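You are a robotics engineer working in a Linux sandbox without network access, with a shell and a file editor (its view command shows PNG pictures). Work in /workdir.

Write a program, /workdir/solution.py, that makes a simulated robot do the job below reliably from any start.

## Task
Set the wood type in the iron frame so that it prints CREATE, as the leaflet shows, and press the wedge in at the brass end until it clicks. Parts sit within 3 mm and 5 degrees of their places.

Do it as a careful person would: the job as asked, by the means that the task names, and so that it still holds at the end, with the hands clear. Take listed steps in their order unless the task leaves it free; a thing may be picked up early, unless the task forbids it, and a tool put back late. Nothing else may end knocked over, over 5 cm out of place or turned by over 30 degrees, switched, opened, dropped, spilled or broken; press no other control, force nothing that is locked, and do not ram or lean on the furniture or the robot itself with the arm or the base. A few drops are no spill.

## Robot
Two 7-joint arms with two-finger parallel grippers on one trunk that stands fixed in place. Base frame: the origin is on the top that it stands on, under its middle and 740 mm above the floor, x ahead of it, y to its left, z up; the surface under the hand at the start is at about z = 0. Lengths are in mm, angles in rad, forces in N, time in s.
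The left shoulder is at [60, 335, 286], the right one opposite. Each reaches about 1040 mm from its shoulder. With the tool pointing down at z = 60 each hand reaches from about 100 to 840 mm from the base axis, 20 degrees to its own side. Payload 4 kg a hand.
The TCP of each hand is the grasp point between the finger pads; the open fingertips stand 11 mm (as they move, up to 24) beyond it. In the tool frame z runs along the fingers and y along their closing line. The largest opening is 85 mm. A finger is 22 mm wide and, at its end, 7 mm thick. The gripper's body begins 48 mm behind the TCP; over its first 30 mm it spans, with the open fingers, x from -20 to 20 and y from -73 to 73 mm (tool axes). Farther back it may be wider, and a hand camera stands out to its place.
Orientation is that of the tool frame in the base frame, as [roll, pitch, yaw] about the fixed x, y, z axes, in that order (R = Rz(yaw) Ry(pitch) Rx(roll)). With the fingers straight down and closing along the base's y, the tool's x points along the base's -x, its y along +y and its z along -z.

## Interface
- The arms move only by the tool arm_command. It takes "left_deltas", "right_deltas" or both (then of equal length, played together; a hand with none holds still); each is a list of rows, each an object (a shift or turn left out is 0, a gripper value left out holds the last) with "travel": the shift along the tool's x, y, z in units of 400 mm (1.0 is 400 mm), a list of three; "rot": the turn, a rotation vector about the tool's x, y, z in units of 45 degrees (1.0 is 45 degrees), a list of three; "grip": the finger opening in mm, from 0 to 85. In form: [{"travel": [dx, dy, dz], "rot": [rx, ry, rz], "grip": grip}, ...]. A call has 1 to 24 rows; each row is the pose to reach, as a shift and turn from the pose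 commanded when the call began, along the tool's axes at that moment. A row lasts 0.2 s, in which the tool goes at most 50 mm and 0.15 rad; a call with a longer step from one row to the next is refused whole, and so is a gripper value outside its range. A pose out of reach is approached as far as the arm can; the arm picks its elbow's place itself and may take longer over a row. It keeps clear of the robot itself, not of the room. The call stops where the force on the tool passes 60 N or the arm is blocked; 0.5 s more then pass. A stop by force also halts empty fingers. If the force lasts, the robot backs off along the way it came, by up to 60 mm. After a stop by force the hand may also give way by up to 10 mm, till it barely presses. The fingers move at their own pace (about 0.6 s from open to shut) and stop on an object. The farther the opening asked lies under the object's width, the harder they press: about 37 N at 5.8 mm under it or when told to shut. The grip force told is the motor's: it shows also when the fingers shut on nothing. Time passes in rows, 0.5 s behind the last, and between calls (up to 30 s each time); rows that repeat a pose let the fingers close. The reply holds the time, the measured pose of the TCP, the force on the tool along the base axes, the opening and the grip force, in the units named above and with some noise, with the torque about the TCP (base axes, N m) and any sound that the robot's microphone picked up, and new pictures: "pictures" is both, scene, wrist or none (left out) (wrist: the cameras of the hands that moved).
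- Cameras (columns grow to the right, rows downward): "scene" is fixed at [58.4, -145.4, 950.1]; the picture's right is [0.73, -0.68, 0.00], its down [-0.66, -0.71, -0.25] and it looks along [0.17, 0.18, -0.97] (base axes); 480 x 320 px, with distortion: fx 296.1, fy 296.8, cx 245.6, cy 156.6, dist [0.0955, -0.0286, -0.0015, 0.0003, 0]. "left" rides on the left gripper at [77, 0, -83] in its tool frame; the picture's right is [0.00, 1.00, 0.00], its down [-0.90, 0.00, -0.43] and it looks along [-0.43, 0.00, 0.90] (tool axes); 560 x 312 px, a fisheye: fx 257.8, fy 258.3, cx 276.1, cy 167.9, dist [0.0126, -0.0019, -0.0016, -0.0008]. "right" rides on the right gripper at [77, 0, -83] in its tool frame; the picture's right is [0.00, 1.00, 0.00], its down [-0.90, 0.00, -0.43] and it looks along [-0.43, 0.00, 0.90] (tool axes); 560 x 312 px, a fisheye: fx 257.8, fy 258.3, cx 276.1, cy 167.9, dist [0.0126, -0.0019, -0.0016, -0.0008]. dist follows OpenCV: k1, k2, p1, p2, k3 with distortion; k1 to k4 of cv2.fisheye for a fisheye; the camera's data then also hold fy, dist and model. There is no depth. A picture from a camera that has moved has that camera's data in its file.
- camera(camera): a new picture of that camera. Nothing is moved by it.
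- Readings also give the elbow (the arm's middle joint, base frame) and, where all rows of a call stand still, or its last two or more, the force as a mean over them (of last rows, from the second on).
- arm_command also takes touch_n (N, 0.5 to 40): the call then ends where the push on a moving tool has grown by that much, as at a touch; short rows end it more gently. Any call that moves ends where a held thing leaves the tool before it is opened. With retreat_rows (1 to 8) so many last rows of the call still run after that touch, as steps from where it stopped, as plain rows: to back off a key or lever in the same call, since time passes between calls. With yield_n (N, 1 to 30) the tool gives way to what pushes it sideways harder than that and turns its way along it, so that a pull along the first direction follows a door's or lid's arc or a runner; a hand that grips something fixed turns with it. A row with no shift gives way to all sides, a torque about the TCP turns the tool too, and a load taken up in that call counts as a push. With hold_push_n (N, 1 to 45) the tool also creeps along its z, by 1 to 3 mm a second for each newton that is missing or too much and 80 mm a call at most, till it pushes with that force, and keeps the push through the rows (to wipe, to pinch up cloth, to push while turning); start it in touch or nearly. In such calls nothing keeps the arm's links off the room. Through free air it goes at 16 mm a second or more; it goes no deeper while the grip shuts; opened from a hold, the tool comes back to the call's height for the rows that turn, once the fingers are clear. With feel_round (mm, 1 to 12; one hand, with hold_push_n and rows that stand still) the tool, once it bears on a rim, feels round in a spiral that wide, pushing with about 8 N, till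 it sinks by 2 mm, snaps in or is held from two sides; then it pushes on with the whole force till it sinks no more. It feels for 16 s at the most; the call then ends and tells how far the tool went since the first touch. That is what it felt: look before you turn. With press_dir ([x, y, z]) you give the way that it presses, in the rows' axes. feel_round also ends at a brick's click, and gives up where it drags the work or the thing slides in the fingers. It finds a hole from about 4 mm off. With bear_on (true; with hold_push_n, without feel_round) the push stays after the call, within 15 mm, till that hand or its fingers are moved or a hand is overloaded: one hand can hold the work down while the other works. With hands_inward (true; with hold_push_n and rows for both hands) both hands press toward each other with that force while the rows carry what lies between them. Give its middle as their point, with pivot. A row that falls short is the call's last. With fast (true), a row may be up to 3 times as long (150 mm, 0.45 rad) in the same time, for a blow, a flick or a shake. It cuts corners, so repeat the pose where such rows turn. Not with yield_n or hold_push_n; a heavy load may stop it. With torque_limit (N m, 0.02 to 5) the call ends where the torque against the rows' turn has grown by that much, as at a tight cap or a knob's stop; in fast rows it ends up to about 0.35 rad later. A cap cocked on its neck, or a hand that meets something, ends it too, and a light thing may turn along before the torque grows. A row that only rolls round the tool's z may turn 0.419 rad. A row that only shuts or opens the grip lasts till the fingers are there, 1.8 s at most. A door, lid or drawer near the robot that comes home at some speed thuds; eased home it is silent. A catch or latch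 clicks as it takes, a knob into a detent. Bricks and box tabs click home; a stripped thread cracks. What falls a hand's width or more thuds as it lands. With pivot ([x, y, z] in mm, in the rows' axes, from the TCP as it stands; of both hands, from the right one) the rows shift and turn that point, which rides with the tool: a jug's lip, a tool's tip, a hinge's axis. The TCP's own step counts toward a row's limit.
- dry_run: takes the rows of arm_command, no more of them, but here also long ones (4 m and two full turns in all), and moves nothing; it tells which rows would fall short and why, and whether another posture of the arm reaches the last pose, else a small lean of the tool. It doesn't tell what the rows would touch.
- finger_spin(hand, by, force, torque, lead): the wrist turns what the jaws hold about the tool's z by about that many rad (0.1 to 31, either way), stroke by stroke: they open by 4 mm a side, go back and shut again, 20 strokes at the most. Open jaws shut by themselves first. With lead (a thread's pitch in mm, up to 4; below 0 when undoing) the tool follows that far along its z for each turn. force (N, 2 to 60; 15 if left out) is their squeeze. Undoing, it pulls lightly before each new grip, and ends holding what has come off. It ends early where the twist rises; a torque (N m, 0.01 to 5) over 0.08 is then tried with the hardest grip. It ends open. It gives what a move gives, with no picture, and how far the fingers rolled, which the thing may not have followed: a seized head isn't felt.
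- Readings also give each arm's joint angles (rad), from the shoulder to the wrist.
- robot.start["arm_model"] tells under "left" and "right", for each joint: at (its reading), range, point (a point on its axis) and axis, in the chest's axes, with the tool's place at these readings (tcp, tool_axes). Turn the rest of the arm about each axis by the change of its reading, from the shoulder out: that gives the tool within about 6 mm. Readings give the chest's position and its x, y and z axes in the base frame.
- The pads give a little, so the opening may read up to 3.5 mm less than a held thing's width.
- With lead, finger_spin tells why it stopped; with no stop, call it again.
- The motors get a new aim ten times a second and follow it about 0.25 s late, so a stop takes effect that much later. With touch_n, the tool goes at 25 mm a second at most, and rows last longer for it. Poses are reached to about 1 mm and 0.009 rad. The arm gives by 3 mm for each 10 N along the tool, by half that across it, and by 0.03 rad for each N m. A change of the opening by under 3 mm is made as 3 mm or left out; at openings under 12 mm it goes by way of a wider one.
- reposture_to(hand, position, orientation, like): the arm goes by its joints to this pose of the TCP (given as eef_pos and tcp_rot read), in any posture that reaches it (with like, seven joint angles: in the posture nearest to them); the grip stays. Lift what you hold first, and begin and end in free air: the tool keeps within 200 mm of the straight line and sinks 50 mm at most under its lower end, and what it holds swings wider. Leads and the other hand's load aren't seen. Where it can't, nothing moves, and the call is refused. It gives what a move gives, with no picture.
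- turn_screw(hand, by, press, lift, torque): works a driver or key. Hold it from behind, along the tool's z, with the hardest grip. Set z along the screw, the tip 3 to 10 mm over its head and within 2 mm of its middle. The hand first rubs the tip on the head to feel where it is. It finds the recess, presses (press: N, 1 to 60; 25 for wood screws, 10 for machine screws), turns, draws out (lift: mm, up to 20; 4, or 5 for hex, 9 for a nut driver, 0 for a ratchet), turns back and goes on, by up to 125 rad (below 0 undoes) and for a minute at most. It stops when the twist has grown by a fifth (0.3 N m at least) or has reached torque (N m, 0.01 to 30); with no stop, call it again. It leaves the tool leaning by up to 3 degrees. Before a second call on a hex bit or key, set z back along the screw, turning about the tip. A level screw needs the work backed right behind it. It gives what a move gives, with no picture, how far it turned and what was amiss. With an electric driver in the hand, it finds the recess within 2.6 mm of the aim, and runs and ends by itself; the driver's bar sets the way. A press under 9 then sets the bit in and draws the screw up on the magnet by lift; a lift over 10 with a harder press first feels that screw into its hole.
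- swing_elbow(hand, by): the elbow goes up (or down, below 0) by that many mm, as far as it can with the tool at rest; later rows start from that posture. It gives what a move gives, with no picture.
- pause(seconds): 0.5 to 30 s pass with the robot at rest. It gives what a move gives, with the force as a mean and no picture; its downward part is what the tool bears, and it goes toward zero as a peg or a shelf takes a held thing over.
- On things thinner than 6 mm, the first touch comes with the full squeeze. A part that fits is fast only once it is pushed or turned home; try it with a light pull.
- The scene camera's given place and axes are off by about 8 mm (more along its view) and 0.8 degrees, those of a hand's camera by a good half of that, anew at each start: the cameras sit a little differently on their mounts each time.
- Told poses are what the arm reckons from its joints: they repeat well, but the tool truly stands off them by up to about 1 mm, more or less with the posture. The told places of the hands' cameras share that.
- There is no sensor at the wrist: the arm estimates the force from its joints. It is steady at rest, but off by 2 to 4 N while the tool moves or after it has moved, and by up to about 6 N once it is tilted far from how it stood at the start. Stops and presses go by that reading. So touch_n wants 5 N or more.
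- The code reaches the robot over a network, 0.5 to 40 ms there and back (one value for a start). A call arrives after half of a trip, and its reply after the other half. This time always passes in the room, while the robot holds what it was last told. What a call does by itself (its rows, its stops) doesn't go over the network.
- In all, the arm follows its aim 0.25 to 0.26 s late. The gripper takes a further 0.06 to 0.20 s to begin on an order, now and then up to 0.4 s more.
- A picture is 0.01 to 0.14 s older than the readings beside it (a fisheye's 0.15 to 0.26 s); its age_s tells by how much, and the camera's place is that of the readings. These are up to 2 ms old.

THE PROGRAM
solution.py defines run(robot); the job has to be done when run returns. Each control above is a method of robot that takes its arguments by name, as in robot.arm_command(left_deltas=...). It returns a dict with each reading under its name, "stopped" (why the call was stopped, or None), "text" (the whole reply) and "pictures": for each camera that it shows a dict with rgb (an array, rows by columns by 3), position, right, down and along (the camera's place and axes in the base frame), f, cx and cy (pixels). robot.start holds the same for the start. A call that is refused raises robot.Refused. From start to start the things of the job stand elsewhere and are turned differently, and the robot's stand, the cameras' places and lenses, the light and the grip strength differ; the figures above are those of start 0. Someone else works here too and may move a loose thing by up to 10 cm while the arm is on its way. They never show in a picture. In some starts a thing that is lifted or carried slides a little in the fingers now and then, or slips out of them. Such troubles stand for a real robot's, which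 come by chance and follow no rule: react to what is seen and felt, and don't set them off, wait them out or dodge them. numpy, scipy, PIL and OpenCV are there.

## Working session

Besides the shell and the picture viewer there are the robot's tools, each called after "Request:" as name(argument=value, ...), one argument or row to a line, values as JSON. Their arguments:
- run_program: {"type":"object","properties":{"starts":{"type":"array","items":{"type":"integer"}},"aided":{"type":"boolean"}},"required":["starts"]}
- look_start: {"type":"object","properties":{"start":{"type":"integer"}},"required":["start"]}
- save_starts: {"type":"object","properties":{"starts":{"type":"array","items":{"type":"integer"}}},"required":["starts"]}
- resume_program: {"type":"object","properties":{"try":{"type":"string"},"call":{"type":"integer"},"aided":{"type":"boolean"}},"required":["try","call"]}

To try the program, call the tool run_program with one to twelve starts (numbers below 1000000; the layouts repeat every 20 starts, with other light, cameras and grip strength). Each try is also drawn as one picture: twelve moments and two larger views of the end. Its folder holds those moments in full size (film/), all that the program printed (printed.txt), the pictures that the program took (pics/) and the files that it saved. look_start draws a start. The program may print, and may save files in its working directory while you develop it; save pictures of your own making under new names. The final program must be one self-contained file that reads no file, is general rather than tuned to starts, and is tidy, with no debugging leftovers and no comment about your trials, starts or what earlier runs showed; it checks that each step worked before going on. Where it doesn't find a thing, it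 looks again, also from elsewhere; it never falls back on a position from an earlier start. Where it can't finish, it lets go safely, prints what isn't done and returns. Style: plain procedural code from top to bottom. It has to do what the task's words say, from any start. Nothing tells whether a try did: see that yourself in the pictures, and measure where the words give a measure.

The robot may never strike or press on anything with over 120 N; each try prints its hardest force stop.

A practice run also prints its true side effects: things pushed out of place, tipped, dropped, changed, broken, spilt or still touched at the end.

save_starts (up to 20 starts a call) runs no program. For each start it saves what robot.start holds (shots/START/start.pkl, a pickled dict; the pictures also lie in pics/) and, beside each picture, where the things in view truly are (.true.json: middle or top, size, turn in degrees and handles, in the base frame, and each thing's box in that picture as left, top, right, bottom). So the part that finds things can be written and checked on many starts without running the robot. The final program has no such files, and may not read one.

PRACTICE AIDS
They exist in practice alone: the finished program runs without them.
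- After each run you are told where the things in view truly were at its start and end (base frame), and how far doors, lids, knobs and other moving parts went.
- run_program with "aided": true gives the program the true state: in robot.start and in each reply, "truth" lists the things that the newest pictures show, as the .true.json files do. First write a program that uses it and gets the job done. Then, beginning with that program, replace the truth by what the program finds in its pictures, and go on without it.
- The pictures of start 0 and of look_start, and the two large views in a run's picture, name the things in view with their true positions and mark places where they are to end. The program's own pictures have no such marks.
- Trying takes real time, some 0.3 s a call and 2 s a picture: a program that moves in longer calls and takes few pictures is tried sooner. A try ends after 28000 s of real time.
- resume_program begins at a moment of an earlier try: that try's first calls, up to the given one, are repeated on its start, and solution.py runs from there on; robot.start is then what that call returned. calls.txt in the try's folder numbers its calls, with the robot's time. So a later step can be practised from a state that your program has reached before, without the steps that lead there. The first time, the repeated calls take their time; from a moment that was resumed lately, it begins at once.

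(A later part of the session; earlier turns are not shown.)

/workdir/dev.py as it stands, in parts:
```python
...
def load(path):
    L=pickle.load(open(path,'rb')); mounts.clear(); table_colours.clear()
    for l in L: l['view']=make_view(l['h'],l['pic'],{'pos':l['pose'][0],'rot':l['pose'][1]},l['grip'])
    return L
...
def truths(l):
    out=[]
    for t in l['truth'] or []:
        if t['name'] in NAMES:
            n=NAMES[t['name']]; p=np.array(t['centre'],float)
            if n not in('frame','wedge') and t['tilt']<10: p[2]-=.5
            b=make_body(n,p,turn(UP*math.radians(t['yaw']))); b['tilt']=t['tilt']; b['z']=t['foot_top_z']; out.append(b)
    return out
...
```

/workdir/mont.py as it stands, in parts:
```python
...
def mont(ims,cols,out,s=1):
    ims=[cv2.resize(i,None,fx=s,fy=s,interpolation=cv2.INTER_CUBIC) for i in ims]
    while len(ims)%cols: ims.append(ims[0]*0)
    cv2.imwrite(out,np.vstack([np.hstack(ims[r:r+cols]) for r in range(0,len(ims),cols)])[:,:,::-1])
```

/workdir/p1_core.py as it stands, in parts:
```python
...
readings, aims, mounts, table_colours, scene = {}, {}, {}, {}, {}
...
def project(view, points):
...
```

```bash
cd /workdir && cut -c1-260 runs/007_start9/printed.txt | head -120; ls runs/007_start9; cat proto.py
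```

```text
    dry: l row 15, 16 (row 15: the arm would meet the other arm; short by 36.0 mm and 0.192 rad; no clear posture reaches
R flip left [314.  231.   15.    1.4  -0.4] [ 379.9 -200.4   27.     2.1    1.1]
   32.1 32.1 [289.9, 52.9, 503.0] [0.894, 1.028, -0.101, 2.204, 0.089, -1.129, 0.108]
   {'name': 'letter r block', 'centre': [361.0, -164.0, 17.0], 'size': [26.0, 32.0, 23.0], 'yaw': 119.0, 'tilt': 180, 'foot_top_z': [6.0, 29.0]}
    dry: l row 6, 7 (row 6: joint 7 at its end (1 is at the shoulder); short by 1.0 mm and 0.733 rad; another posture of 
    dry: l row 7, 8 (row 7: joint 7 at its end (1 is at the shoulder); short by 0.0 mm and 0.244 rad; another posture of 
C flip left [ 241.  -178.    15.     1.7   -0.4] [283.   73.   27.    3.2   1.1]
   32.1 32.1 [-271.0, 80.2, 358.0] [2.515, 1.388, 0.99, 2.382, -0.314, 0.143, -1.655]
    dry: l row 1, 2, 3, 4, 5, 6, 7 (row 1: joint 4 at its end (1 is at the shoulder); short by 10.0 mm and 0.349 rad; ano
   {'name': 'letter c block', 'centre': [257.0, 67.0, 12.0], 'size': [24.0, 32.0, 23.0], 'yaw': -152.0, 'tilt': 180, 'foot_top_z': [0.0, 23.0]}
    > ['right'] stopped in row 3 (left hand): the force on the tool passed its limit at 83  None [[281.2, 68.8, 156.1]] [[4.8, -6.9, 2.4]]
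    > ['right'] stopped in row 17 (right hand): the force on the tool passed its limit at 6 None [[272.5, 137.5, 129.6]] [[16.6, 26.7, 16.3]]
    dry: r row 7, 8 (row 7: joint 3, 7 at its end (1 is at the shoulder); short by 5.0 mm and 2.304 rad; no clear posture
    dry: r row 7 (row 7: joint 3, 7 at its end (1 is at the shoulder); short by 5.0 mm and 2.339 rad; no clear posture re
    > ['right'] stopped in row 3 (left hand): the arm was blocked (hand on the other arm);  None [[267.9, 148.1, 146.1]] [[2.5, 19.3, 11.0]]
    dry: l row 2 (row 2: the arm would meet the other arm; short by 28.0 mm and 0.419 rad; no clear posture reaches the l
    dry: l row 1, 2 (row 1: the arm would meet the robot's body; short by 29.0 mm and 0.454 rad; no clear posture reaches
    dry: l row 1, 2, 3 (row 1: joint 4 at its end (1 is at the shoulder); short by 5.0 mm and 0.122 rad; no clear posture
    dry: r row 7, 8, 9 (row 7: joint 3, 7 at its end (1 is at the shoulder); short by 4.0 mm and 2.339 rad; no clear post
    dry: r row 11, 12, 13, 14 (row 11: joint 3, 4, 7 at its end (1 is at the shoulder); short by 13.0 mm and 1.553 rad; n
    dry: r row 12, 13 (row 12: joint 1, 7 at its end (1 is at the shoulder); short by 41.0 mm and 0.279 rad; another post
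    dry: r row 7, 8, 9, 10, 11, 12, 13, 14, 15, 16, 17, 18, 19, 20, 21 (row 7: joint 3, 7 at its end (1 is at the shoulde
    dry: r row 7, 8, 9, 10, 11, 12, 13, 14, 15, 16, 17 (row 7: joint 3, 7 at its end (1 is at the shoulder); short by 22.
    dry: r row 10, 11, 12, 13, 14 (row 10: joint 4 at its end (1 is at the shoulder); short by 19.0 mm and 0.209 rad; no 
    dry: r row 7, 8, 9, 10, 11, 12, 13, 14, 15, 16, 17 (row 7: joint 3, 7 at its end (1 is at the shoulder); short by 22.
    dry: r row 13, 14, 15 (row 13: joint 3, 7 at its end (1 is at the shoulder); short by 15.0 mm and 0.192 rad; no clear
    dry: r row 7, 8, 9, 10, 11, 12, 13, 14, 15, 16, 17 (row 7: joint 3, 7 at its end (1 is at the shoulder); short by 22.
    dry: l row 1, 2, 3, 4, 5, 6, 7, 8, 9, 13, 14, 15, 16, 17, 18, 20, 21, 22, 23 (row 1: joint 4 at its end (1 is at the 
    dry: r row 7, 8, 9, 10, 11, 12, 13, 14, 15, 16, 17 (row 7: joint 3, 7 at its end (1 is at the shoulder); short by 22.
    dry: l row 1, 2, 3, 4, 5, 6, 7, 8, 9, 14, 15, 16, 17, 18, 19, 20, 21 (row 1: joint 4 at its end (1 is at the shoulder
    dry: l row 1, 2, 3, 4, 5, 6, 7, 8, 9, 10, 11, 12 (row 1: the arm would meet the robot's body; short by 18.0 mm and 0.
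    dry: l row 1, 2, 3, 4, 5, 6, 7, 8, 9, 14, 15, 16, 17, 18 (row 1: joint 4 at its end (1 is at the shoulder); short by 
    dry: r row 10, 11, 12, 13, 14, 15 (row 10: joint 4 at its end (1 is at the shoulder); short by 6.0 mm and 0.07 rad; n
wedge no plan
    dry: l row 1, 2, 3, 4, 5, 6, 7, 8, 9, 10, 11, 12, 13, 14, 15, 16, 17 (row 1: joint 4 at its end (1 is at the shoulder
    dry: l row 1, 2, 3, 4, 5, 6, 7, 8, 9, 10, 11, 12, 13, 14, 15 (row 1: joint 4 at its end (1 is at the shoulder); short
    dry: r row 2, 3, 4, 5, 6, 7, 14, 15, 16 (row 2: joint 3, 7 at its end (1 is at the shoulder); short by 10.0 mm and 0.
    dry: r row 2, 3, 4, 5, 6, 13, 14, 15, 16, 17, 18 (row 2: joint 3, 7 at its end (1 is at the shoulder); short by 10.0 
    dry: r row 2, 3, 4, 5, 6, 7, 14, 15, 16 (row 2: joint 3, 7 at its end (1 is at the shoulder); short by 17.0 mm and 0.
    dry: r row 14, 15, 16, 17 (row 14: joint 1, 7 at its end (1 is at the shoulder); short by 21.0 mm and 0.052 rad; anot
    dry: r row 11, 12, 13, 14, 15, 16, 17 (row 11: joint 3, 7 at its end (1 is at the shoulder); short by 23.0 mm and 2.3
    dry: r row 7, 8, 9, 10, 11, 12, 13, 14, 15, 16, 17, 18, 19, 20, 21, 22, 23 (row 7: joint 3, 7 at its end (1 is at the
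    dry: r row 7, 8, 9, 10, 11, 12, 13, 14, 15, 16, 17, 18, 19, 20, 21, 22, 23 (row 7: joint 3, 7 at its end (1 is at the
    dry: r row 7, 8, 9, 10, 11, 12, 13, 14, 15, 16, 17, 18, 19, 20, 21, 22, 23 (row 7: joint 3, 7 at its end (1 is at the
EL no plan
    dry: r row 11, 12 (row 11: the arm would meet the other arm; short by 3.0 mm and 0.209 rad; no clear posture reaches 
    dry: r row 11, 12, 13 (row 11: the arm would meet the other arm; short by 4.0 mm and 0.471 rad; another posture of th
    dry: l row 2, 3, 4, 5, 6, 7, 8, 9, 10, 11 (row 2: joint 4 at its end (1 is at the shoulder); short by 49.0 mm and 0.2
    dry: r row 11, 12, 13 (row 11: the arm would meet the other arm; short by 4.0 mm and 0.384 rad; no clear posture reac
    dry: l row 2, 3, 4, 5, 6, 7, 8, 9, 10 (row 2: joint 4 at its end (1 is at the shoulder); short by 49.0 mm and 0.279 r
    dry: r row 11 (row 11: the arm would meet the other arm; short by 63.0 mm and 0.0 rad; no clear posture reaches the l
    dry: r row 11, 12, 13, 14 (row 11: the arm would meet the robot's body; short by 0.0 mm and 0.052 rad; no clear postu
flower no plan
T rim right [ 319.  -182.    15.    -1.7    0. ] [ 227.2 -124.1   48.     0.4    0. ]
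    > ['right'] stopped in row 2 (left hand): the arm was blocked (hand on the other arm);  None [[266.3, 168.6, 151.3]] [[4.5, 32.7, -1.2]]
    > ['right'] stopped in row 3 (right hand): the force on the tool changed by as much as  None [[259.6, 179.7, 154.6]] [[-1.8, 7.2, -0.7]]
    > ['right'] stopped in row 1 (left hand): the arm was blocked (hand on the other arm);  None [[256.7, 198.7, 162.4]] [[0.6, 25.1, 5.1]]
    > ['right'] stopped in row 1 (left hand): the arm was blocked (hand on the other arm);  None [[253.9, 204.6, 163.1]] [[0.0, 5.9, -1.2]]
    > [] stopped (left hand): the arm was blocked (hand on the other arm); the comma None [] []
    > ['right'] stopped in row 2 (left hand): the arm was blocked (hand on the other arm);  None [[246.6, 217.5, 166.8]] [[-5.6, 23.5, 0.7]]
    > [] stopped (left hand): the arm was blocked (hand on the other arm); the comma None [] []
    > ['right'] stopped in row 2 (left hand): the arm was blocked (hand on the other arm);  None [[242.4, 223.2, 168.1]] [[-1.1, 2.3, 0.0]]
   15.9 12.4 [71.9, -33.8, 584.8] [-1.669, -0.771, -2.616, 1.237, -0.401, 1.185, 2.55]
    dry: r row 7 (row 7: joint 3, 7 at its end (1 is at the shoulder); short by 22.0 mm and 2.618 rad; another posture of
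    > ['right'] stopped in row 1 (left hand): the arm was blocked (arm near the robot's bod None [[245.0, 220.0, 167.8]] [[-0.4, -2.4, -2.0]]
   {'name': 'letter t block', 'centre': [319.0, -182.0, 17.0], 'size': [24.0, 32.0, 23.0], 'yaw': 81.0, 'tilt': 0, 'foot_top_z': [6.0, 29.0]}
    dry: r row 7 (row 7: joint 3, 7 at its end (1 is at the shoulder); short by 32.0 mm and 2.932 rad; another posture of
    > ['right'] stopped in row 3 (left hand): the arm was blocked (hand on the other arm);  None [[247.5, 210.4, 168.3]] [[-1.2, 0.0, -0.6]]
    > ['right'] stopped in row 2 (left hand): the arm was blocked (hand on the other arm);  None [[249.1, 209.3, 170.4]] [[0.4, -0.8, -0.3]]
    > ['right'] stopped in row 2 (left hand): the arm was blocked (hand on the other arm);  None [[249.0, 212.3, 176.6]] [[-1.8, 0.5, 1.3]]
    dry: l row 1, 2, 3, 4, 5 (row 1: joint 4 at its end (1 is at the shoulder); short by 8.0 mm and 0.087 rad; no clear p
    dry: l row 3, 4, 5 (row 3: the arm would meet the other arm; short by 25.0 mm and 0.175 rad; no clear posture reaches
    dry: l row 1, 2, 3, 4, 5 (row 1: joint 4 at its end (1 is at the shoulder); short by 19.0 mm and 0.227 rad; no clear 
    dry: r row 6, 7, 8, 9 (row 6: joint 3, 7 at its end (1 is at the shoulder); short by 21.0 mm and 2.566 rad; another p
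    dry: r row 5, 6 (row 5: joint 3, 7 at its end (1 is at the shoulder); short by 24.0 mm and 0.035 rad; another posture
    dry: r row 7, 8, 9, 10 (row 7: joint 3, 7 at its end (1 is at the shoulder); short by 16.0 mm and 2.094 rad; another 
    dry: l row 4, 5, 6, 7, 8, 9, 10, 11, 12, 13, 14 (row 4: the arm would meet the other arm; short by 61.0 mm and 0.349 
    dry: l row 4, 5, 6, 7, 8, 9, 10, 11, 12, 13, 14 (row 4: the arm would meet the other arm; short by 61.0 mm and 0.349 
    dry: l row 4, 5, 6, 7, 8, 9, 10, 11, 12, 13, 14 (row 4: the arm would meet the other arm; short by 61.0 mm and 0.349 
    dry: l row 4, 5, 6, 7, 8, 9, 10, 11, 12, 13, 14 (row 4: the arm would meet the other arm; short by 61.0 mm and 0.349 
    dry: l row 4, 5, 6, 7, 8, 9, 10, 11, 12, 13, 14 (row 4: the arm would meet the other arm; short by 61.0 mm and 0.349 
    dry: l row 4, 5, 6, 7, 8, 9, 10, 11, 12, 13, 14 (row 4: the arm would meet the other arm; short by 61.0 mm and 0.349 
    dry: l row 4, 5, 6, 7, 8, 9, 10, 11, 12, 13, 14, 15 (row 4: the arm would meet the other arm; short by 61.0 mm and 0.
    dry: l row 4, 5, 6, 7, 8, 9, 10, 11, 12, 13, 14 (row 4: the arm would meet the other arm; short by 61.0 mm and 0.349 
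    dry: l row 1, 2, 3, 4, 5, 6, 7, 8, 9, 10, 11, 12, 13, 14, 15, 16, 17, 18, 19, 20, 21, 22 (row 1: joint 4 at its end (
    dry: l row 1, 2, 3, 4, 5, 6, 7, 8, 9, 10, 11, 12, 13, 14, 15, 16, 17, 18, 19 (row 1: joint 4 at its end (1 is at the 
    dry: l row 1, 2, 3, 4, 5, 6, 7, 8, 9, 10, 11, 12, 13, 14, 15, 16, 17, 18 (row 1: joint 4 at its end (1 is at the shou
    dry: l row 1, 2, 3, 4, 5, 6, 7, 8, 9, 10, 11, 12, 13, 14, 15, 16, 17, 18 (row 1: joint 4 at its end (1 is at the shou
    dry: l row 1, 2, 3, 4, 5, 6, 7, 8, 9, 10, 11, 12, 13, 14, 15, 16, 17, 18 (row 1: joint 4 at its end (1 is at the shou
    dry: l row 1, 2, 3, 4, 5, 6, 7, 8, 9, 10, 11, 12, 13, 14, 15, 16, 17, 18, 19, 20, 21, 22, 23 (row 1: joint 4 at its e
ER no plan
A onblock right [234.  224.   15.   -1.4   0. ] [227.9 354.5  48.   -2.1   0. ]
    > ['right'] stopped in row 13 (left hand): the arm was blocked (hand on the other arm); None [[263.4, 207.5, 132.0]] [[-1.2, -1.1, -1.1]]
    > ['right'] stopped in row 2 (right hand): the force on the tool changed by as much as  None [[264.0, 208.4, 132.2]] [[0.9, -4.1, -1.0]]
    > ['right'] stopped in row 5 (left hand): the force on the tool passed its limit at 60  None [[236.6, 263.9, 117.5]] [[1.4, -3.3, -2.7]]
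    > ['right'] stopped in row 2 (right hand): the force on the tool changed by as much as  None [[236.3, 266.7, 117.2]] [[1.9, -3.8, -1.8]]
   9.7 9.7 [28.8, 42.1, 480.0] [-1.527, -1.077, -2.164, 0.997, -0.812, 1.426, 0.56]
    > ['right'] stopped in row 2 (right hand): the arm was blocked (hand on the other arm); None [[232.0, 261.5, 123.6]] [[-1.0, -2.2, 0.5]]
    > ['right'] stopped in row 4 (left hand): the force on the tool passed its limit at 63  None [[254.5, 198.2, 131.6]] [[3.0, -2.0, -1.1]]
    dry: l row 1, 2, 3, 4, 5 (row 1: joint 4 at its end (1 is at the shoulder); short by 39.0 mm and 0.192 rad; no clear 
    dry: l row 1, 2, 3, 4, 5 (row 1: joint 4 at its end (1 is at the shoulder); short by 16.0 mm and 0.07 rad; no clear p
    dry: l row 2, 3, 4, 5 (row 2: the arm would meet the robot's body; short by 5.0 mm and 0.052 rad; no clear posture re
    dry: l row 1, 2, 3, 4, 5, 6, 7, 8 (row 1: joint 4 at its end (1 is at the shoulder); short by 34.0 mm and 0.419 rad; 
    dry: l row 1, 2, 3, 4 (row 1: joint 4 at its end (1 is at the shoulder); short by 49.0 mm and 0.384 rad; no clear pos
    dry: l row 1, 2, 3, 4 (row 1: joint 4 at its end (1 is at the shoulder); short by 36.0 mm and 0.157 rad; no clear pos
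    dry: l row 1, 2, 3, 4, 5, 6, 7 (row 1: joint 4 at its end (1 is at the shoulder); short by 31.0 mm and 0.384 rad; no 
    dry: l row 1, 2, 3, 4, 5, 6, 7 (row 1: the arm would meet the robot's body; short by 18.0 mm and 0.332 rad; no clear 
    > ['right'] stopped in row 4 (left hand): the arm was blocked (hand on the other arm);  None [[279.7, 159.8, 135.3]] [[3.1, -4.6, -2.0]]
    > ['right'] stopped in row 1 (left hand): the arm was blocked (hand on the other arm);  None [[281.2, 158.1, 134.8]] [[0.2, -3.2, -0.9]]
pictures 32 cpu 3
....................................................................................................................................................................................................................................................................
calls.txt
film
film.png
log.pkl
pics
printed.txt
solution.py
import numpy as np, math, pickle
from scipy.spatial.transform import Rotation as Rot
DOWN=np.diag([-1.,1,-1]); TAU=2*math.pi
SIDE={'left':1,'right':-1}
S={}; CMD={}; LOG=[]
def wrap(a): return (a+math.pi)%TAU-math.pi
def rot(yaw,lean=0.): return Rot.from_euler('yz',[lean,yaw]).as_matrix()@DOWN
def note(r):
    for k,v in r.items():
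        if k.startswith(('left_','right_')): S[k]=v
    if r.get('truth'): S['truth']=r['truth']
    return r
def measured(h): return np.array(S[h+'_eef_pos'],float), Rot.from_euler('xyz',S[h+'_tcp_rot']).as_matrix()
def azim(h,p): return math.atan2(p[1]-335*SIDE[h],p[0]-60)
def state(h):
    p,R=measured(h); yaw=math.atan2(-R[0,1],R[1,1]); M=rot(yaw).T@R
    lean=math.atan2(M[0,2],M[2,2])
    g=azim(h,p)+SIDE[h]*(2.95-S[h+'_joint angles'][6])
    return np.array([*p,g+wrap(yaw-g),lean])
def rows(h,way,step,astep):
    p0,R0,n=CMD[h]; q=state(h); q[:3]=p0; out=[]
    for w in way:
        w=np.array(w,float); d=w-q
        n=max(1,math.ceil(np.linalg.norm(d[:3])/step),math.ceil(np.linalg.norm(d[3:])/astep))
        for i in range(1,n+1):
            s=q+d*i/n
            out.append({'travel':list(R0.T@(s[:3]-p0)/400),'rot':list(Rot.from_matrix(R0.T@rot(*s[3:])).as_rotvec()/(math.pi/4))})
        q=w
    return out
def go(robot,h,q,grip=None,step=35,**kw):
    while True:
        rs=rows(h,[q],step,.13); part=rs[:24]
        if grip is not None:
            for r in part: r['grip']=grip
        r=note(robot.arm_command(**{h+'_deltas':part},**kw))
        p0,R0,n=CMD[h]; p=p0+R0@part[-1]['travel']*400; R=R0@Rot.from_rotvec(np.array(part[-1]['rot'])*math.pi/4).as_matrix()
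        pm,Rm=measured(h); e=pm-p; w=Rot.from_matrix(Rm@R.T).as_rotvec()
        if r['stopped'] or np.linalg.norm(e)>3 or np.linalg.norm(w)>.03:
            CMD[h]=(pm,Rm,1); print('  STOP',h,str(r['stopped'])[:90],pm,np.round(e,1),np.round(w,3),S[h+'_wrist_force']); return r
        n=min(n+1,20); CMD[h]=(p+e/n,Rot.from_rotvec(w/n).as_matrix()@R,n)
        if len(rs)<=24: break
    S['err']=(np.round(e,1),np.round(w,3))
    if r.get('heard'): print('  HEARD',r['heard'])
    return r
def grip(robot,h,g): note(robot.arm_command(**{h+'_deltas':[{'grip':g}]})); return S[h+'_grip_width']
def snap(robot,h,tag=''):
    r=note(robot.camera(camera=h))
    LOG.append(dict(tag=tag,h=h,pic=r['pictures'][h],pose=measured(h),truth=r.get('truth'),grip=S[h+'_grip_width']))
def things(name): return [t for t in S['truth'] if name in t['name']]
def near(name,p): return min(things(name),key=lambda t:np.linalg.norm(np.array(t['centre'][:2])-p[:2]))
def unwrap(h,p,yaw):
    a=azim(h,p); rel=(SIDE[h]*(yaw-a)+.1)%TAU-.1
    return a+SIDE[h]*rel, min(rel+.1,TAU-.1-rel)
def park(robot,h):
    q=state(h)
    if q[2]>400: return
    if q[2]<140: q[2]=150; go(robot,h,q)
    p=[380,470*SIDE[h],430]; y=azim(h,p)+SIDE[h]*1.6
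    go(robot,h,[300,300*SIDE[h],330,y,0],step=48); go(robot,h,[*p,y,0],step=48)
def reach(h,p):
    d=np.linalg.norm([p[0]-60,p[1]-335*SIDE[h],60]); return min(d-250,725-d)
OTHER={'left':'right','right':'left'}
def run(robot):
    note(robot.start)
    for h in SIDE: CMD[h]=(*measured(h),1)
    for h in SIDE:
        q=state(h); q[2]=350; go(robot,h,q)
    for h in SIDE:
        for p in ([330,170*SIDE[h],330],):
            go(robot,h,[*p,unwrap(h,p,0)[0],0]); snap(robot,h,'survey')
        park(robot,h)
    note(robot.camera(camera='scene'))
    K={}
    for t in S['truth']+robot.start['truth']:
        n=t['name']+('' if 'letter e' not in t['name'] else 'L' if t['centre'][1]>0 else 'R'); K.setdefault(n,t)
    f=K['iron type frame']
    for h in SIDE:
        c=np.array(f['centre']);a=azim(h,c)
        for rel,z in ((.8,150),(2.3,110),(3.9,150),(5.4,110)):
            y=a+SIDE[h]*rel; p=c+[40*math.cos(y),40*math.sin(y),z]
            if robot.dry_run(**{h+'_deltas':rows(h,[[*p,y,0]],200,1.)}).get(h+' hand would fall short'): continue
            go(robot,h,[*p,y,0]); snap(robot,h,'calib')
        park(robot,h)
    x=91.
    for name in ['letter c block','letter r block','letter e blockL','letter a block','letter t block','letter e blockR','flower block','red wedge']:
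        t=K[name]; w=t['size'][0]; slot=x-w/2; x-=w+.2; sh=max(0,13.5-w/2); name=t['name']
        c=np.array(f['centre']); a=math.radians(f['yaw']); u=np.array([math.cos(a),math.sin(a),0]); g=c+u*slot
        p=np.array(t['centre']); b=math.radians(t['yaw']); opts=[]
        for h in SIDE:
            for fl in (0,math.pi):
                y1,m1=unwrap(h,p,b+fl); y2,m2=unwrap(h,g,a+fl)
                cost=max(0,.6-m1)*3+max(0,.6-m2)*3+max(0,15-reach(h,p))*.3+(slot*(1 if fl else -1))/100+(p[1]*SIDE[h]<0)*.5
                opts.append((cost,h,fl,y1,y2))
        for cost,h,fl,y1,y2 in sorted(opts):
            park(robot,OTHER[h])
            way=[[*p[:2],150,y1,0],[*p[:2],35,y1,0],[*p[:2],85,y1,0],[*g[:2],85,y2,0],[*g[:2],41,y2,0]]
            if state(h)[2]>400: way.insert(0,[300,300*SIDE[h],300,state(h)[3],0])
            d=robot.dry_run(**{h+'_deltas':rows(h,way,400,1.2)}).get(h+' hand would fall short')
            print(name,h,fl,round(cost,2),d)
            if not d: break
        else: print('NO PLAN'); continue
        for q in way[:-4]: go(robot,h,q,grip=50)
        snap(robot,h,'pre150')
        t=near(name,p); 
        if np.linalg.norm(np.array(t['centre'])-p)>2: print('  MOVED',p,b,t)
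        p=np.array(t['centre']); y1+=wrap(math.radians(t['yaw'])+fl-y1)
        go(robot,h,[*p[:2],70,y1,0]); snap(robot,h,'pre70'); t=near(name,p)
        if np.linalg.norm(np.array(t['centre'])-p)>2: print('  MOVED2',p,b,t)
        p=np.array(t['centre']); y1+=wrap(math.radians(t['yaw'])+fl-y1)
        p=p-sh*np.array([math.cos(y1+fl),math.sin(y1+fl),0]); go(robot,h,[*p[:2],70,y1,0])
        go(robot,h,[*p[:2],37.3,y1,0],step=5,touch_n=10); wd=grip(robot,h,20)
        go(robot,h,[*p[:2],85,y1,0],step=15); snap(robot,h,'lifted'); t=near(name,p); print('  lifted',wd,S[h+'_grip_width'],np.round(t['centre']-measured(h)[0],1),t['tilt'])
        if S[h+'_grip_width']>25: go(robot,h,[*g[:2],85,y2,0],step=25)
        if S[h+'_grip_width']<25:
            robot.pause(seconds=1); snap(robot,h,'lost'); print('  LOST',near(name,state(h))); q=state(h); q[2]=200; go(robot,h,q,grip=85); snap(robot,h,'lost'); continue
        snap(robot,h,'over'); f=things('frame')[0]
        if np.linalg.norm(f['centre']-c)>1: print('  FRAME MOVED',c,f)
        c=np.array(f['centre']); a=math.radians(f['yaw']); u=np.array([math.cos(a),math.sin(a),0]); y2+=wrap(a+fl-y2)
        t=near(name,g); off=t['centre']-measured(h)[0]; print('  carried',np.round(off,1),t['tilt'])
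        g=c+u*(slot-sh-(4 if slot>-60 else 1.5 if slot>-70 else 0))
        go(robot,h,[*g[:2],58 if slot>70 else 62,y2,0]); snap(robot,h,'hover')
        r=go(robot,h,[*g[:2],43.3,y2,0],step=3,touch_n=8); snap(robot,h,'in'); t=near(name,g); print('  in',t['centre'],t['tilt'],state(h)[2])
        if slot>-70:
            g=c+u*(slot-sh+.7); go(robot,h,[*g[:2],state(h)[2],y2,0],step=1.5,touch_n=8); print('  slid',S['err'],S[h+'_wrist_force'])
        grip(robot,h,42); q=state(h); q[2]=90; go(robot,h,q); snap(robot,h,'after'); t=near(name,g); f=things('frame')[0]
        print('  after: along',round(float((np.array(t['centre'])-f['centre'])@u),1),'slot',slot,t['centre'],t['yaw'],t['tilt'],t['foot_top_z'],'frame',f['centre'],f['yaw'])
        if name=='red wedge':
            g=np.array(t['centre']); go(robot,h,[*g[:2],70,y2,0],grip=0); 
            for n in (10,20,30,40):
                r=go(robot,h,[*g[:2],36,y2,0],step=1,touch_n=n); print('  press',n,r.get('heard'),near(name,g)['foot_top_z'])
                if r.get('heard'): break
            q=state(h); q[2]=90; go(robot,h,q,grip=85); snap(robot,h,'end')
    for h in SIDE: park(robot,h)
    pickle.dump(LOG,open('log.pkl','wb')); print('.'*1500)
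```

```bash
cd /workdir && grep -v 'dry:' runs/007_start4/printed.txt | cut -c1-200 | head -50; cat mont.py; cat t1.py; cat > t2.py <<'E'
exec(open('p1_core.py').read()); exec(open('dev.py').read())
L=load('runs/007_start4/log.pkl')
print(len(L),[ (i,l['tag'].split('/')[1],l['h'][0]) for i,l in enumerate(L)])
E
python t2.py
```

```text
R flip right [364.  211.   15.   -1.7  -0.2] [412.5 345.7  27.   -1.8   1.1]
   32.0 32.0 [405.0, -136.1, 429.1] [0.529, 1.232, -0.672, 1.656, 0.176, -0.49, 0.661]
   {'name': 'letter r block', 'centre': [411.0, 339.0, 19.0], 'size': [26.0, 32.0, 23.0], 'yaw': -19.0, 'tilt': 90, 'foot_top_z': [6.0, 32.0]}
C flip left [ 272.  -120.    15.     1.6   -0.4] [ 402.3 -249.5   27.     1.9    1.1]
   32.0 32.0 [299.7, 61.9, 505.1] [0.855, 1.025, -0.066, 2.011, 0.314, -0.929, 0.019]
   {'name': 'letter c block', 'centre': [396.0, -222.0, 17.0], 'size': [24.0, 32.0, 23.0], 'yaw': 113.0, 'tilt': 180, 'foot_top_z': [6.0, 29.0]}
wedge flip right [ 346.  -200.    15.    -1.5   -0.4] [284.7 -30.5  27.   -1.    1.1]
    > ['right'] stopped in row 12 (right hand): the arm was blocked; the commanded pose is  None [[297.2, -53.5, 102.9]] [[-1.5, -1.5, -0.8]]
    > ['right'] stopped in row 7 (right hand): the arm was blocked (upper arm on something  None [[294.4, -48.8, 65.0]] [[-3.0, -2.5, -0.6]]
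   30.8 30.8 [407.0, -540.9, 396.1] [-0.525, 1.318, -1.051, 2.084, 0.178, 0.506, 1.756]
    > ['right'] stopped in row 4 (right hand): the arm was blocked; the commanded pose is n None [[291.0, -47.0, 96.3]] [[-1.6, -2.2, -0.2]]
   {'name': 'red wedge', 'centre': [308.0, -51.0, 7.0], 'size': [14.0, 31.0, 21.0], 'yaw': -69.0, 'tilt': 90, 'foot_top_z': [0.0, 14.0]}
EL flipx left [276.  274.   15.    1.7  -0.4] [ 409.3 -149.7   27.     2.5    1.1]
   22.0 22.0 [-11.0, -55.9, 439.0] [1.77, 1.189, 0.737, 2.21, -0.283, -0.784, -0.81]
   {'name': 'letter e block', 'centre': [407.0, -147.0, 22.0], 'size': [22.0, 32.0, 23.0], 'yaw': 56.0, 'tilt': 90, 'foot_top_z': [6.0, 38.0]}
flower flipx right [358.  283.   15.    0.3  -0.4] [422.1 236.2  27.   -1.7   1.1]
   20.0 20.0 [464.0, -274.8, 392.0] [0.154, 1.328, -0.897, 1.89, 0.187, -0.469, 1.018]
   {'name': 'flower block', 'centre': [421.0, 233.0, 22.0], 'size': [20.0, 32.0, 23.0], 'yaw': 171.0, 'tilt': 90, 'foot_top_z': [6.0, 38.0]}
T rim left [ 350.  -128.    15.     1.4    0. ] [293.5 -67.   48.    2.6   0. ]
   32.0 32.0 [135.9, 75.0, 612.1] [1.302, 0.679, 0.405, 1.789, -0.372, 0.756, -0.126]
   {'name': 'letter t block', 'centre': [222.0, -110.0, 22.0], 'size': [24.0, 32.0, 23.0], 'yaw': 176.0, 'tilt': 95, 'foot_top_z': [5.0, 38.0]}
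ER frame left [ 268.  -192.    15.     1.3    0. ] [234.1   5.2  48.    0.6   0. ]
   32.0 32.0 [158.1, 145.9, 651.0] [1.107, 0.518, 0.045, 2.093, -0.049, 0.532, 1.525]
   {'name': 'letter e block', 'centre': [251.0, 21.0, 24.0], 'size': [22.0, 32.0, 23.0], 'yaw': 130.0, 'tilt': 90, 'foot_top_z': [8.0, 40.0]}
A onblock right [284.  203.   15.    1.7   0. ] [286.  343.4  48.   -1.1   0. ]
   32.0 32.0 [241.0, 32.0, 402.1] [1.124, 1.3, -0.698, 0.454, 0.67, 1.484, 0.675]
   {'name': 'letter a block', 'centre': [266.0, 385.0, 20.0], 'size': [27.0, 32.0, 23.0], 'yaw': -85.0, 'tilt': 157, 'foot_top_z': [4.0, 37.0]}
pictures 61 cpu 4
........................................................................................................................................................................................................
import cv2,numpy as np,pickle,sys
def mont(ims,cols,out,s=1):
    ims=[cv2.resize(i,None,fx=s,fy=s,interpolation=cv2.INTER_CUBIC) for i in ims]
    while len(ims)%cols: ims.append(ims[0]*0)
    cv2.imwrite(out,np.vstack([np.hstack(ims[r:r+cols]) for r in range(0,len(ims),cols)])[:,:,::-1])
exec(open('p1_core.py').read()); exec(open('dev.py').read())
ims=[]
for run in sorted(glob.glob('runs/00[56]*/log.pkl')):
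    L=load(run)
    for h in SIDE:
        V=[l for l in L if l['h']==h and l['tag']=='calib']; f0=[b for b in truths(V[0]) if b['name']=='frame'][0]; f0['pos'][2]=9
        t=time.time(); f=fit_body(f0,[l['view'] for l in V],[10,10,0,0,0,.1],[14,10,6,4,3,3],calibrate=True)
        per=[fit_body(f,[l['view']],[3,3,0,0,0,.05],[3,2,2]) for l in V]
        print(run[9:17],h[0],len(V),table_colours[h].round(),mounts[h][:3],mounts[h][3:]*1000,'err',(f['pos']-f0['pos'])[:2],'%.2f m%.2f'%(math.degrees(wrap(yaw_of(f)-yaw_of(f0))),f['match']),' '.join('(%.1f %.1f %.2f)'%(*to_own(f,p['pos'])[:2],p['match']) for p in per))
        if (run[9:17],h) in (('start0/l','right'),('start3/l','left')): ims+= [draw(l['view'],[f],1) for l in V]
mont([i[:230,100:460] for i in ims],4,'tmp/a.png',1.35)
61 [(0, 'run', 'l'), (1, 'run', 'r'), (2, 'calib', 'l'), (3, 'calib', 'l'), (4, 'calib', 'l'), (5, 'calib', 'l'), (6, 'tray', 'l'), (7, 'calib', 'r'), (8, 'calib', 'r'), (9, 'calib', 'r'), (10, 'calib', 'r'), (11, 'tray', 'r'), (12, 'run', 'r'), (13, 'run', 'r'), (14, 'odd', 'l'), (15, 'odd', 'l'), (16, 'odd', 'l'), (17, 'odd', 'l'), (18, 'run', 'l'), (19, 'run', 'l'), (20, 'odd', 'r'), (21, 'odd', 'l'), (22, 'odd', 'l'), (23, 'odd', 'r'), (24, 'run', 'r'), (25, 'run', 'r'), (26, 'odd', 'r'), (27, 'odd', 'r'), (28, 'odd', 'l'), (29, 'odd', 'l'), (30, 'run', 'l'), (31, 'run', 'l'), (32, 'odd', 'l'), (33, 'odd', 'l'), (34, 'odd', 'l'), (35, 'odd', 'r'), (36, 'run', 'r'), (37, 'run', 'r'), (38, 'odd', 'l'), (39, 'odd', 'l'), (40, 'odd', 'r'), (41, 'odd', 'l'), (42, 'run', 'l'), (43, 'run', 'l'), (44, 'odd', 'l'), (45, 'odd', 'l'), (46, 'odd', 'l'), (47, 'odd', 'l'), (48, 'run', 'l'), (49, 'run', 'l'), (50, 'odd', 'l'), (51, 'odd', 'l'), (52, 'odd', 'r'), (53, 'odd', 'l'), (54, 'run', 'r'), (55, 'run',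 'r'), (56, 'odd', 'l'), (57, 'odd', 'l'), (58, 'tray', 'l'), (59, 'tray', 'r'), (60, 'tray', 'r')]
```

```bash
cd /workdir && grep 'upper arm' runs/007_start4/calls.txt | cut -c1-600 | head -3; cat > t2.py <<'E'
exec(open('p1_core.py').read()); exec(open('dev.py').read())
L=load('runs/007_start4/log.pkl')
sets={'R':[15,16,17],'C':[21,22,23],'wedge':[27,28,29],'E':[33,34,35],'flower':[39,40,41],'T':[45,46,47],'E2':[51,52,53],'A':[57]}
ims=[]
for n,ii in sets.items():
    for i in ii:
        l=L[i]; b=min([b for b in truths(l) if b['name']==n.rstrip('2')],key=lambda b:np.linalg.norm(b['pos']-l['pose'][0]))
        u,v=project(l['view'],b['pos']); ims.append(cv2.getRectSubPix(l['pic']['rgb'],(100,100),(float(u),float(v))))
mont(ims,6,'tmp/a.png',2.2)
E
python t2.py
```

```text
(no output)
```

View /workdir/tmp/a.png

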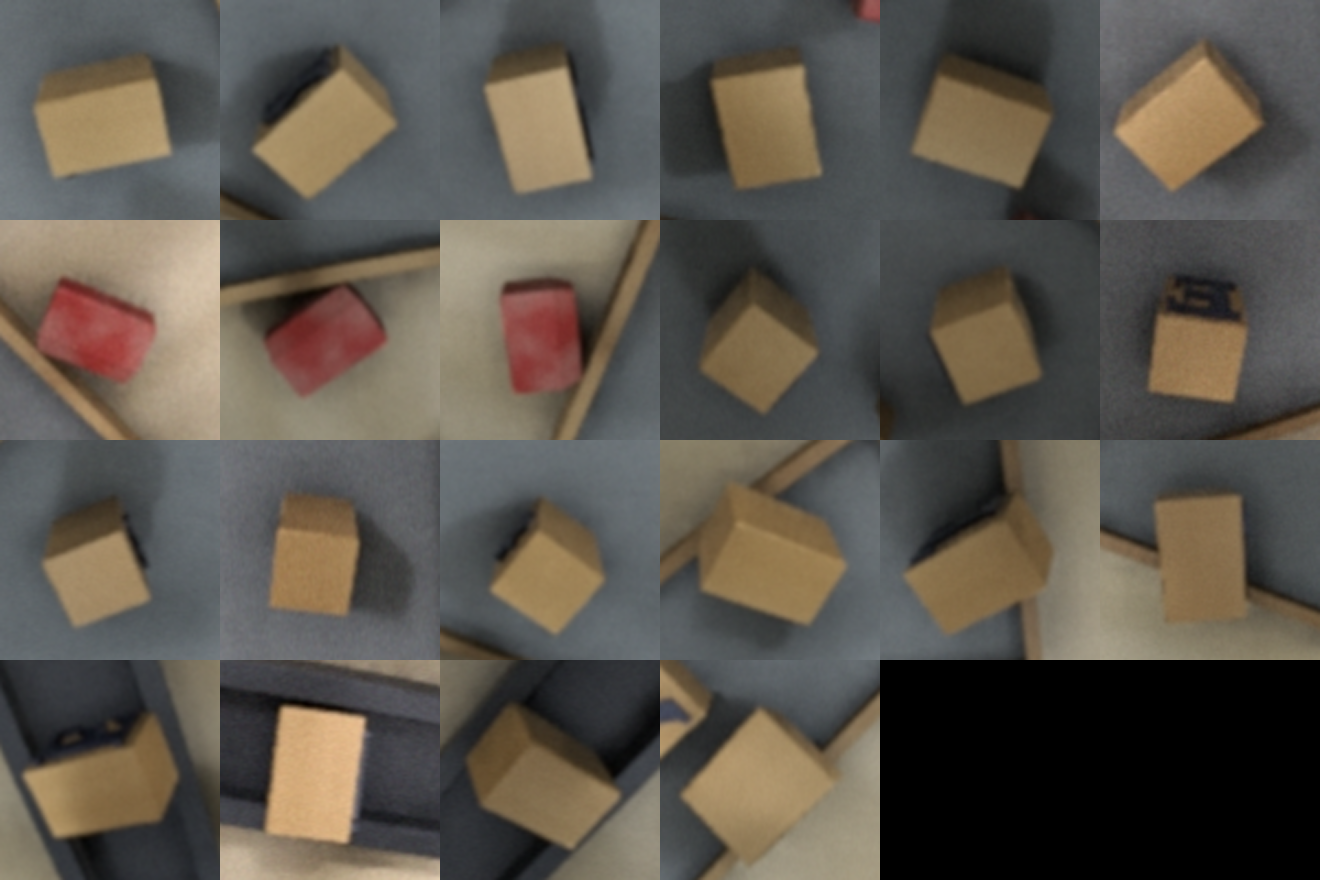

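```bash
cd /workdir && ls runs/007_start4/film | head -20; sed -n 1,3p runs/007_start4/calls.txt | cut -c1-300; grep -n -i 'block' runs/007_start4/calls.txt | cut -c1-400 | head -5; python - <<'E'
import json,glob
for s in range(20):
    T=json.load(open(glob.glob(f'shots/{s}/pics/*scene.true.json')[0]))
    T=T if isinstance(T,list) else T.get('things',T)
    print(s,[(t['name'][:14],t['centre'],t.get('yaw'),t['size']) for t in T if not any(k in t['name'] for k in('block','wedge','frame','tray'))])
E
```

```text
00_0s.png
01_22s.png
02_45s.png
03_71s.png
04_97s.png
05_125s.png
06_151s.png
07_187s.png
08_231s.png
09_288s.png
10_357s.png
11_439s.png
1 0.7 s arm_command
2 2.1 s arm_command
3 3.1 s pause
0 [('word stamp lea', [549.0, -75.0, 133.0], -95.0, [420.0, 193.0, 265.0])]
1 [('word stamp lea', [592.0, 105.0, 133.0], -87.0, [420.0, 193.0, 265.0])]
2 [('word stamp lea', [545.0, -11.0, 133.0], -89.0, [420.0, 193.0, 265.0])]
3 [('word stamp lea', [564.0, -26.0, 133.0], -91.0, [420.0, 193.0, 265.0])]
4 [('word stamp lea', [605.0, -34.0, 133.0], -92.0, [420.0, 193.0, 265.0])]
5 [('word stamp lea', [611.0, 103.0, 133.0], -90.0, [420.0, 193.0, 265.0])]Traceback (most recent call last):
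  File "<stdin>", line 5, in <module>
KeyError: 'size'
```

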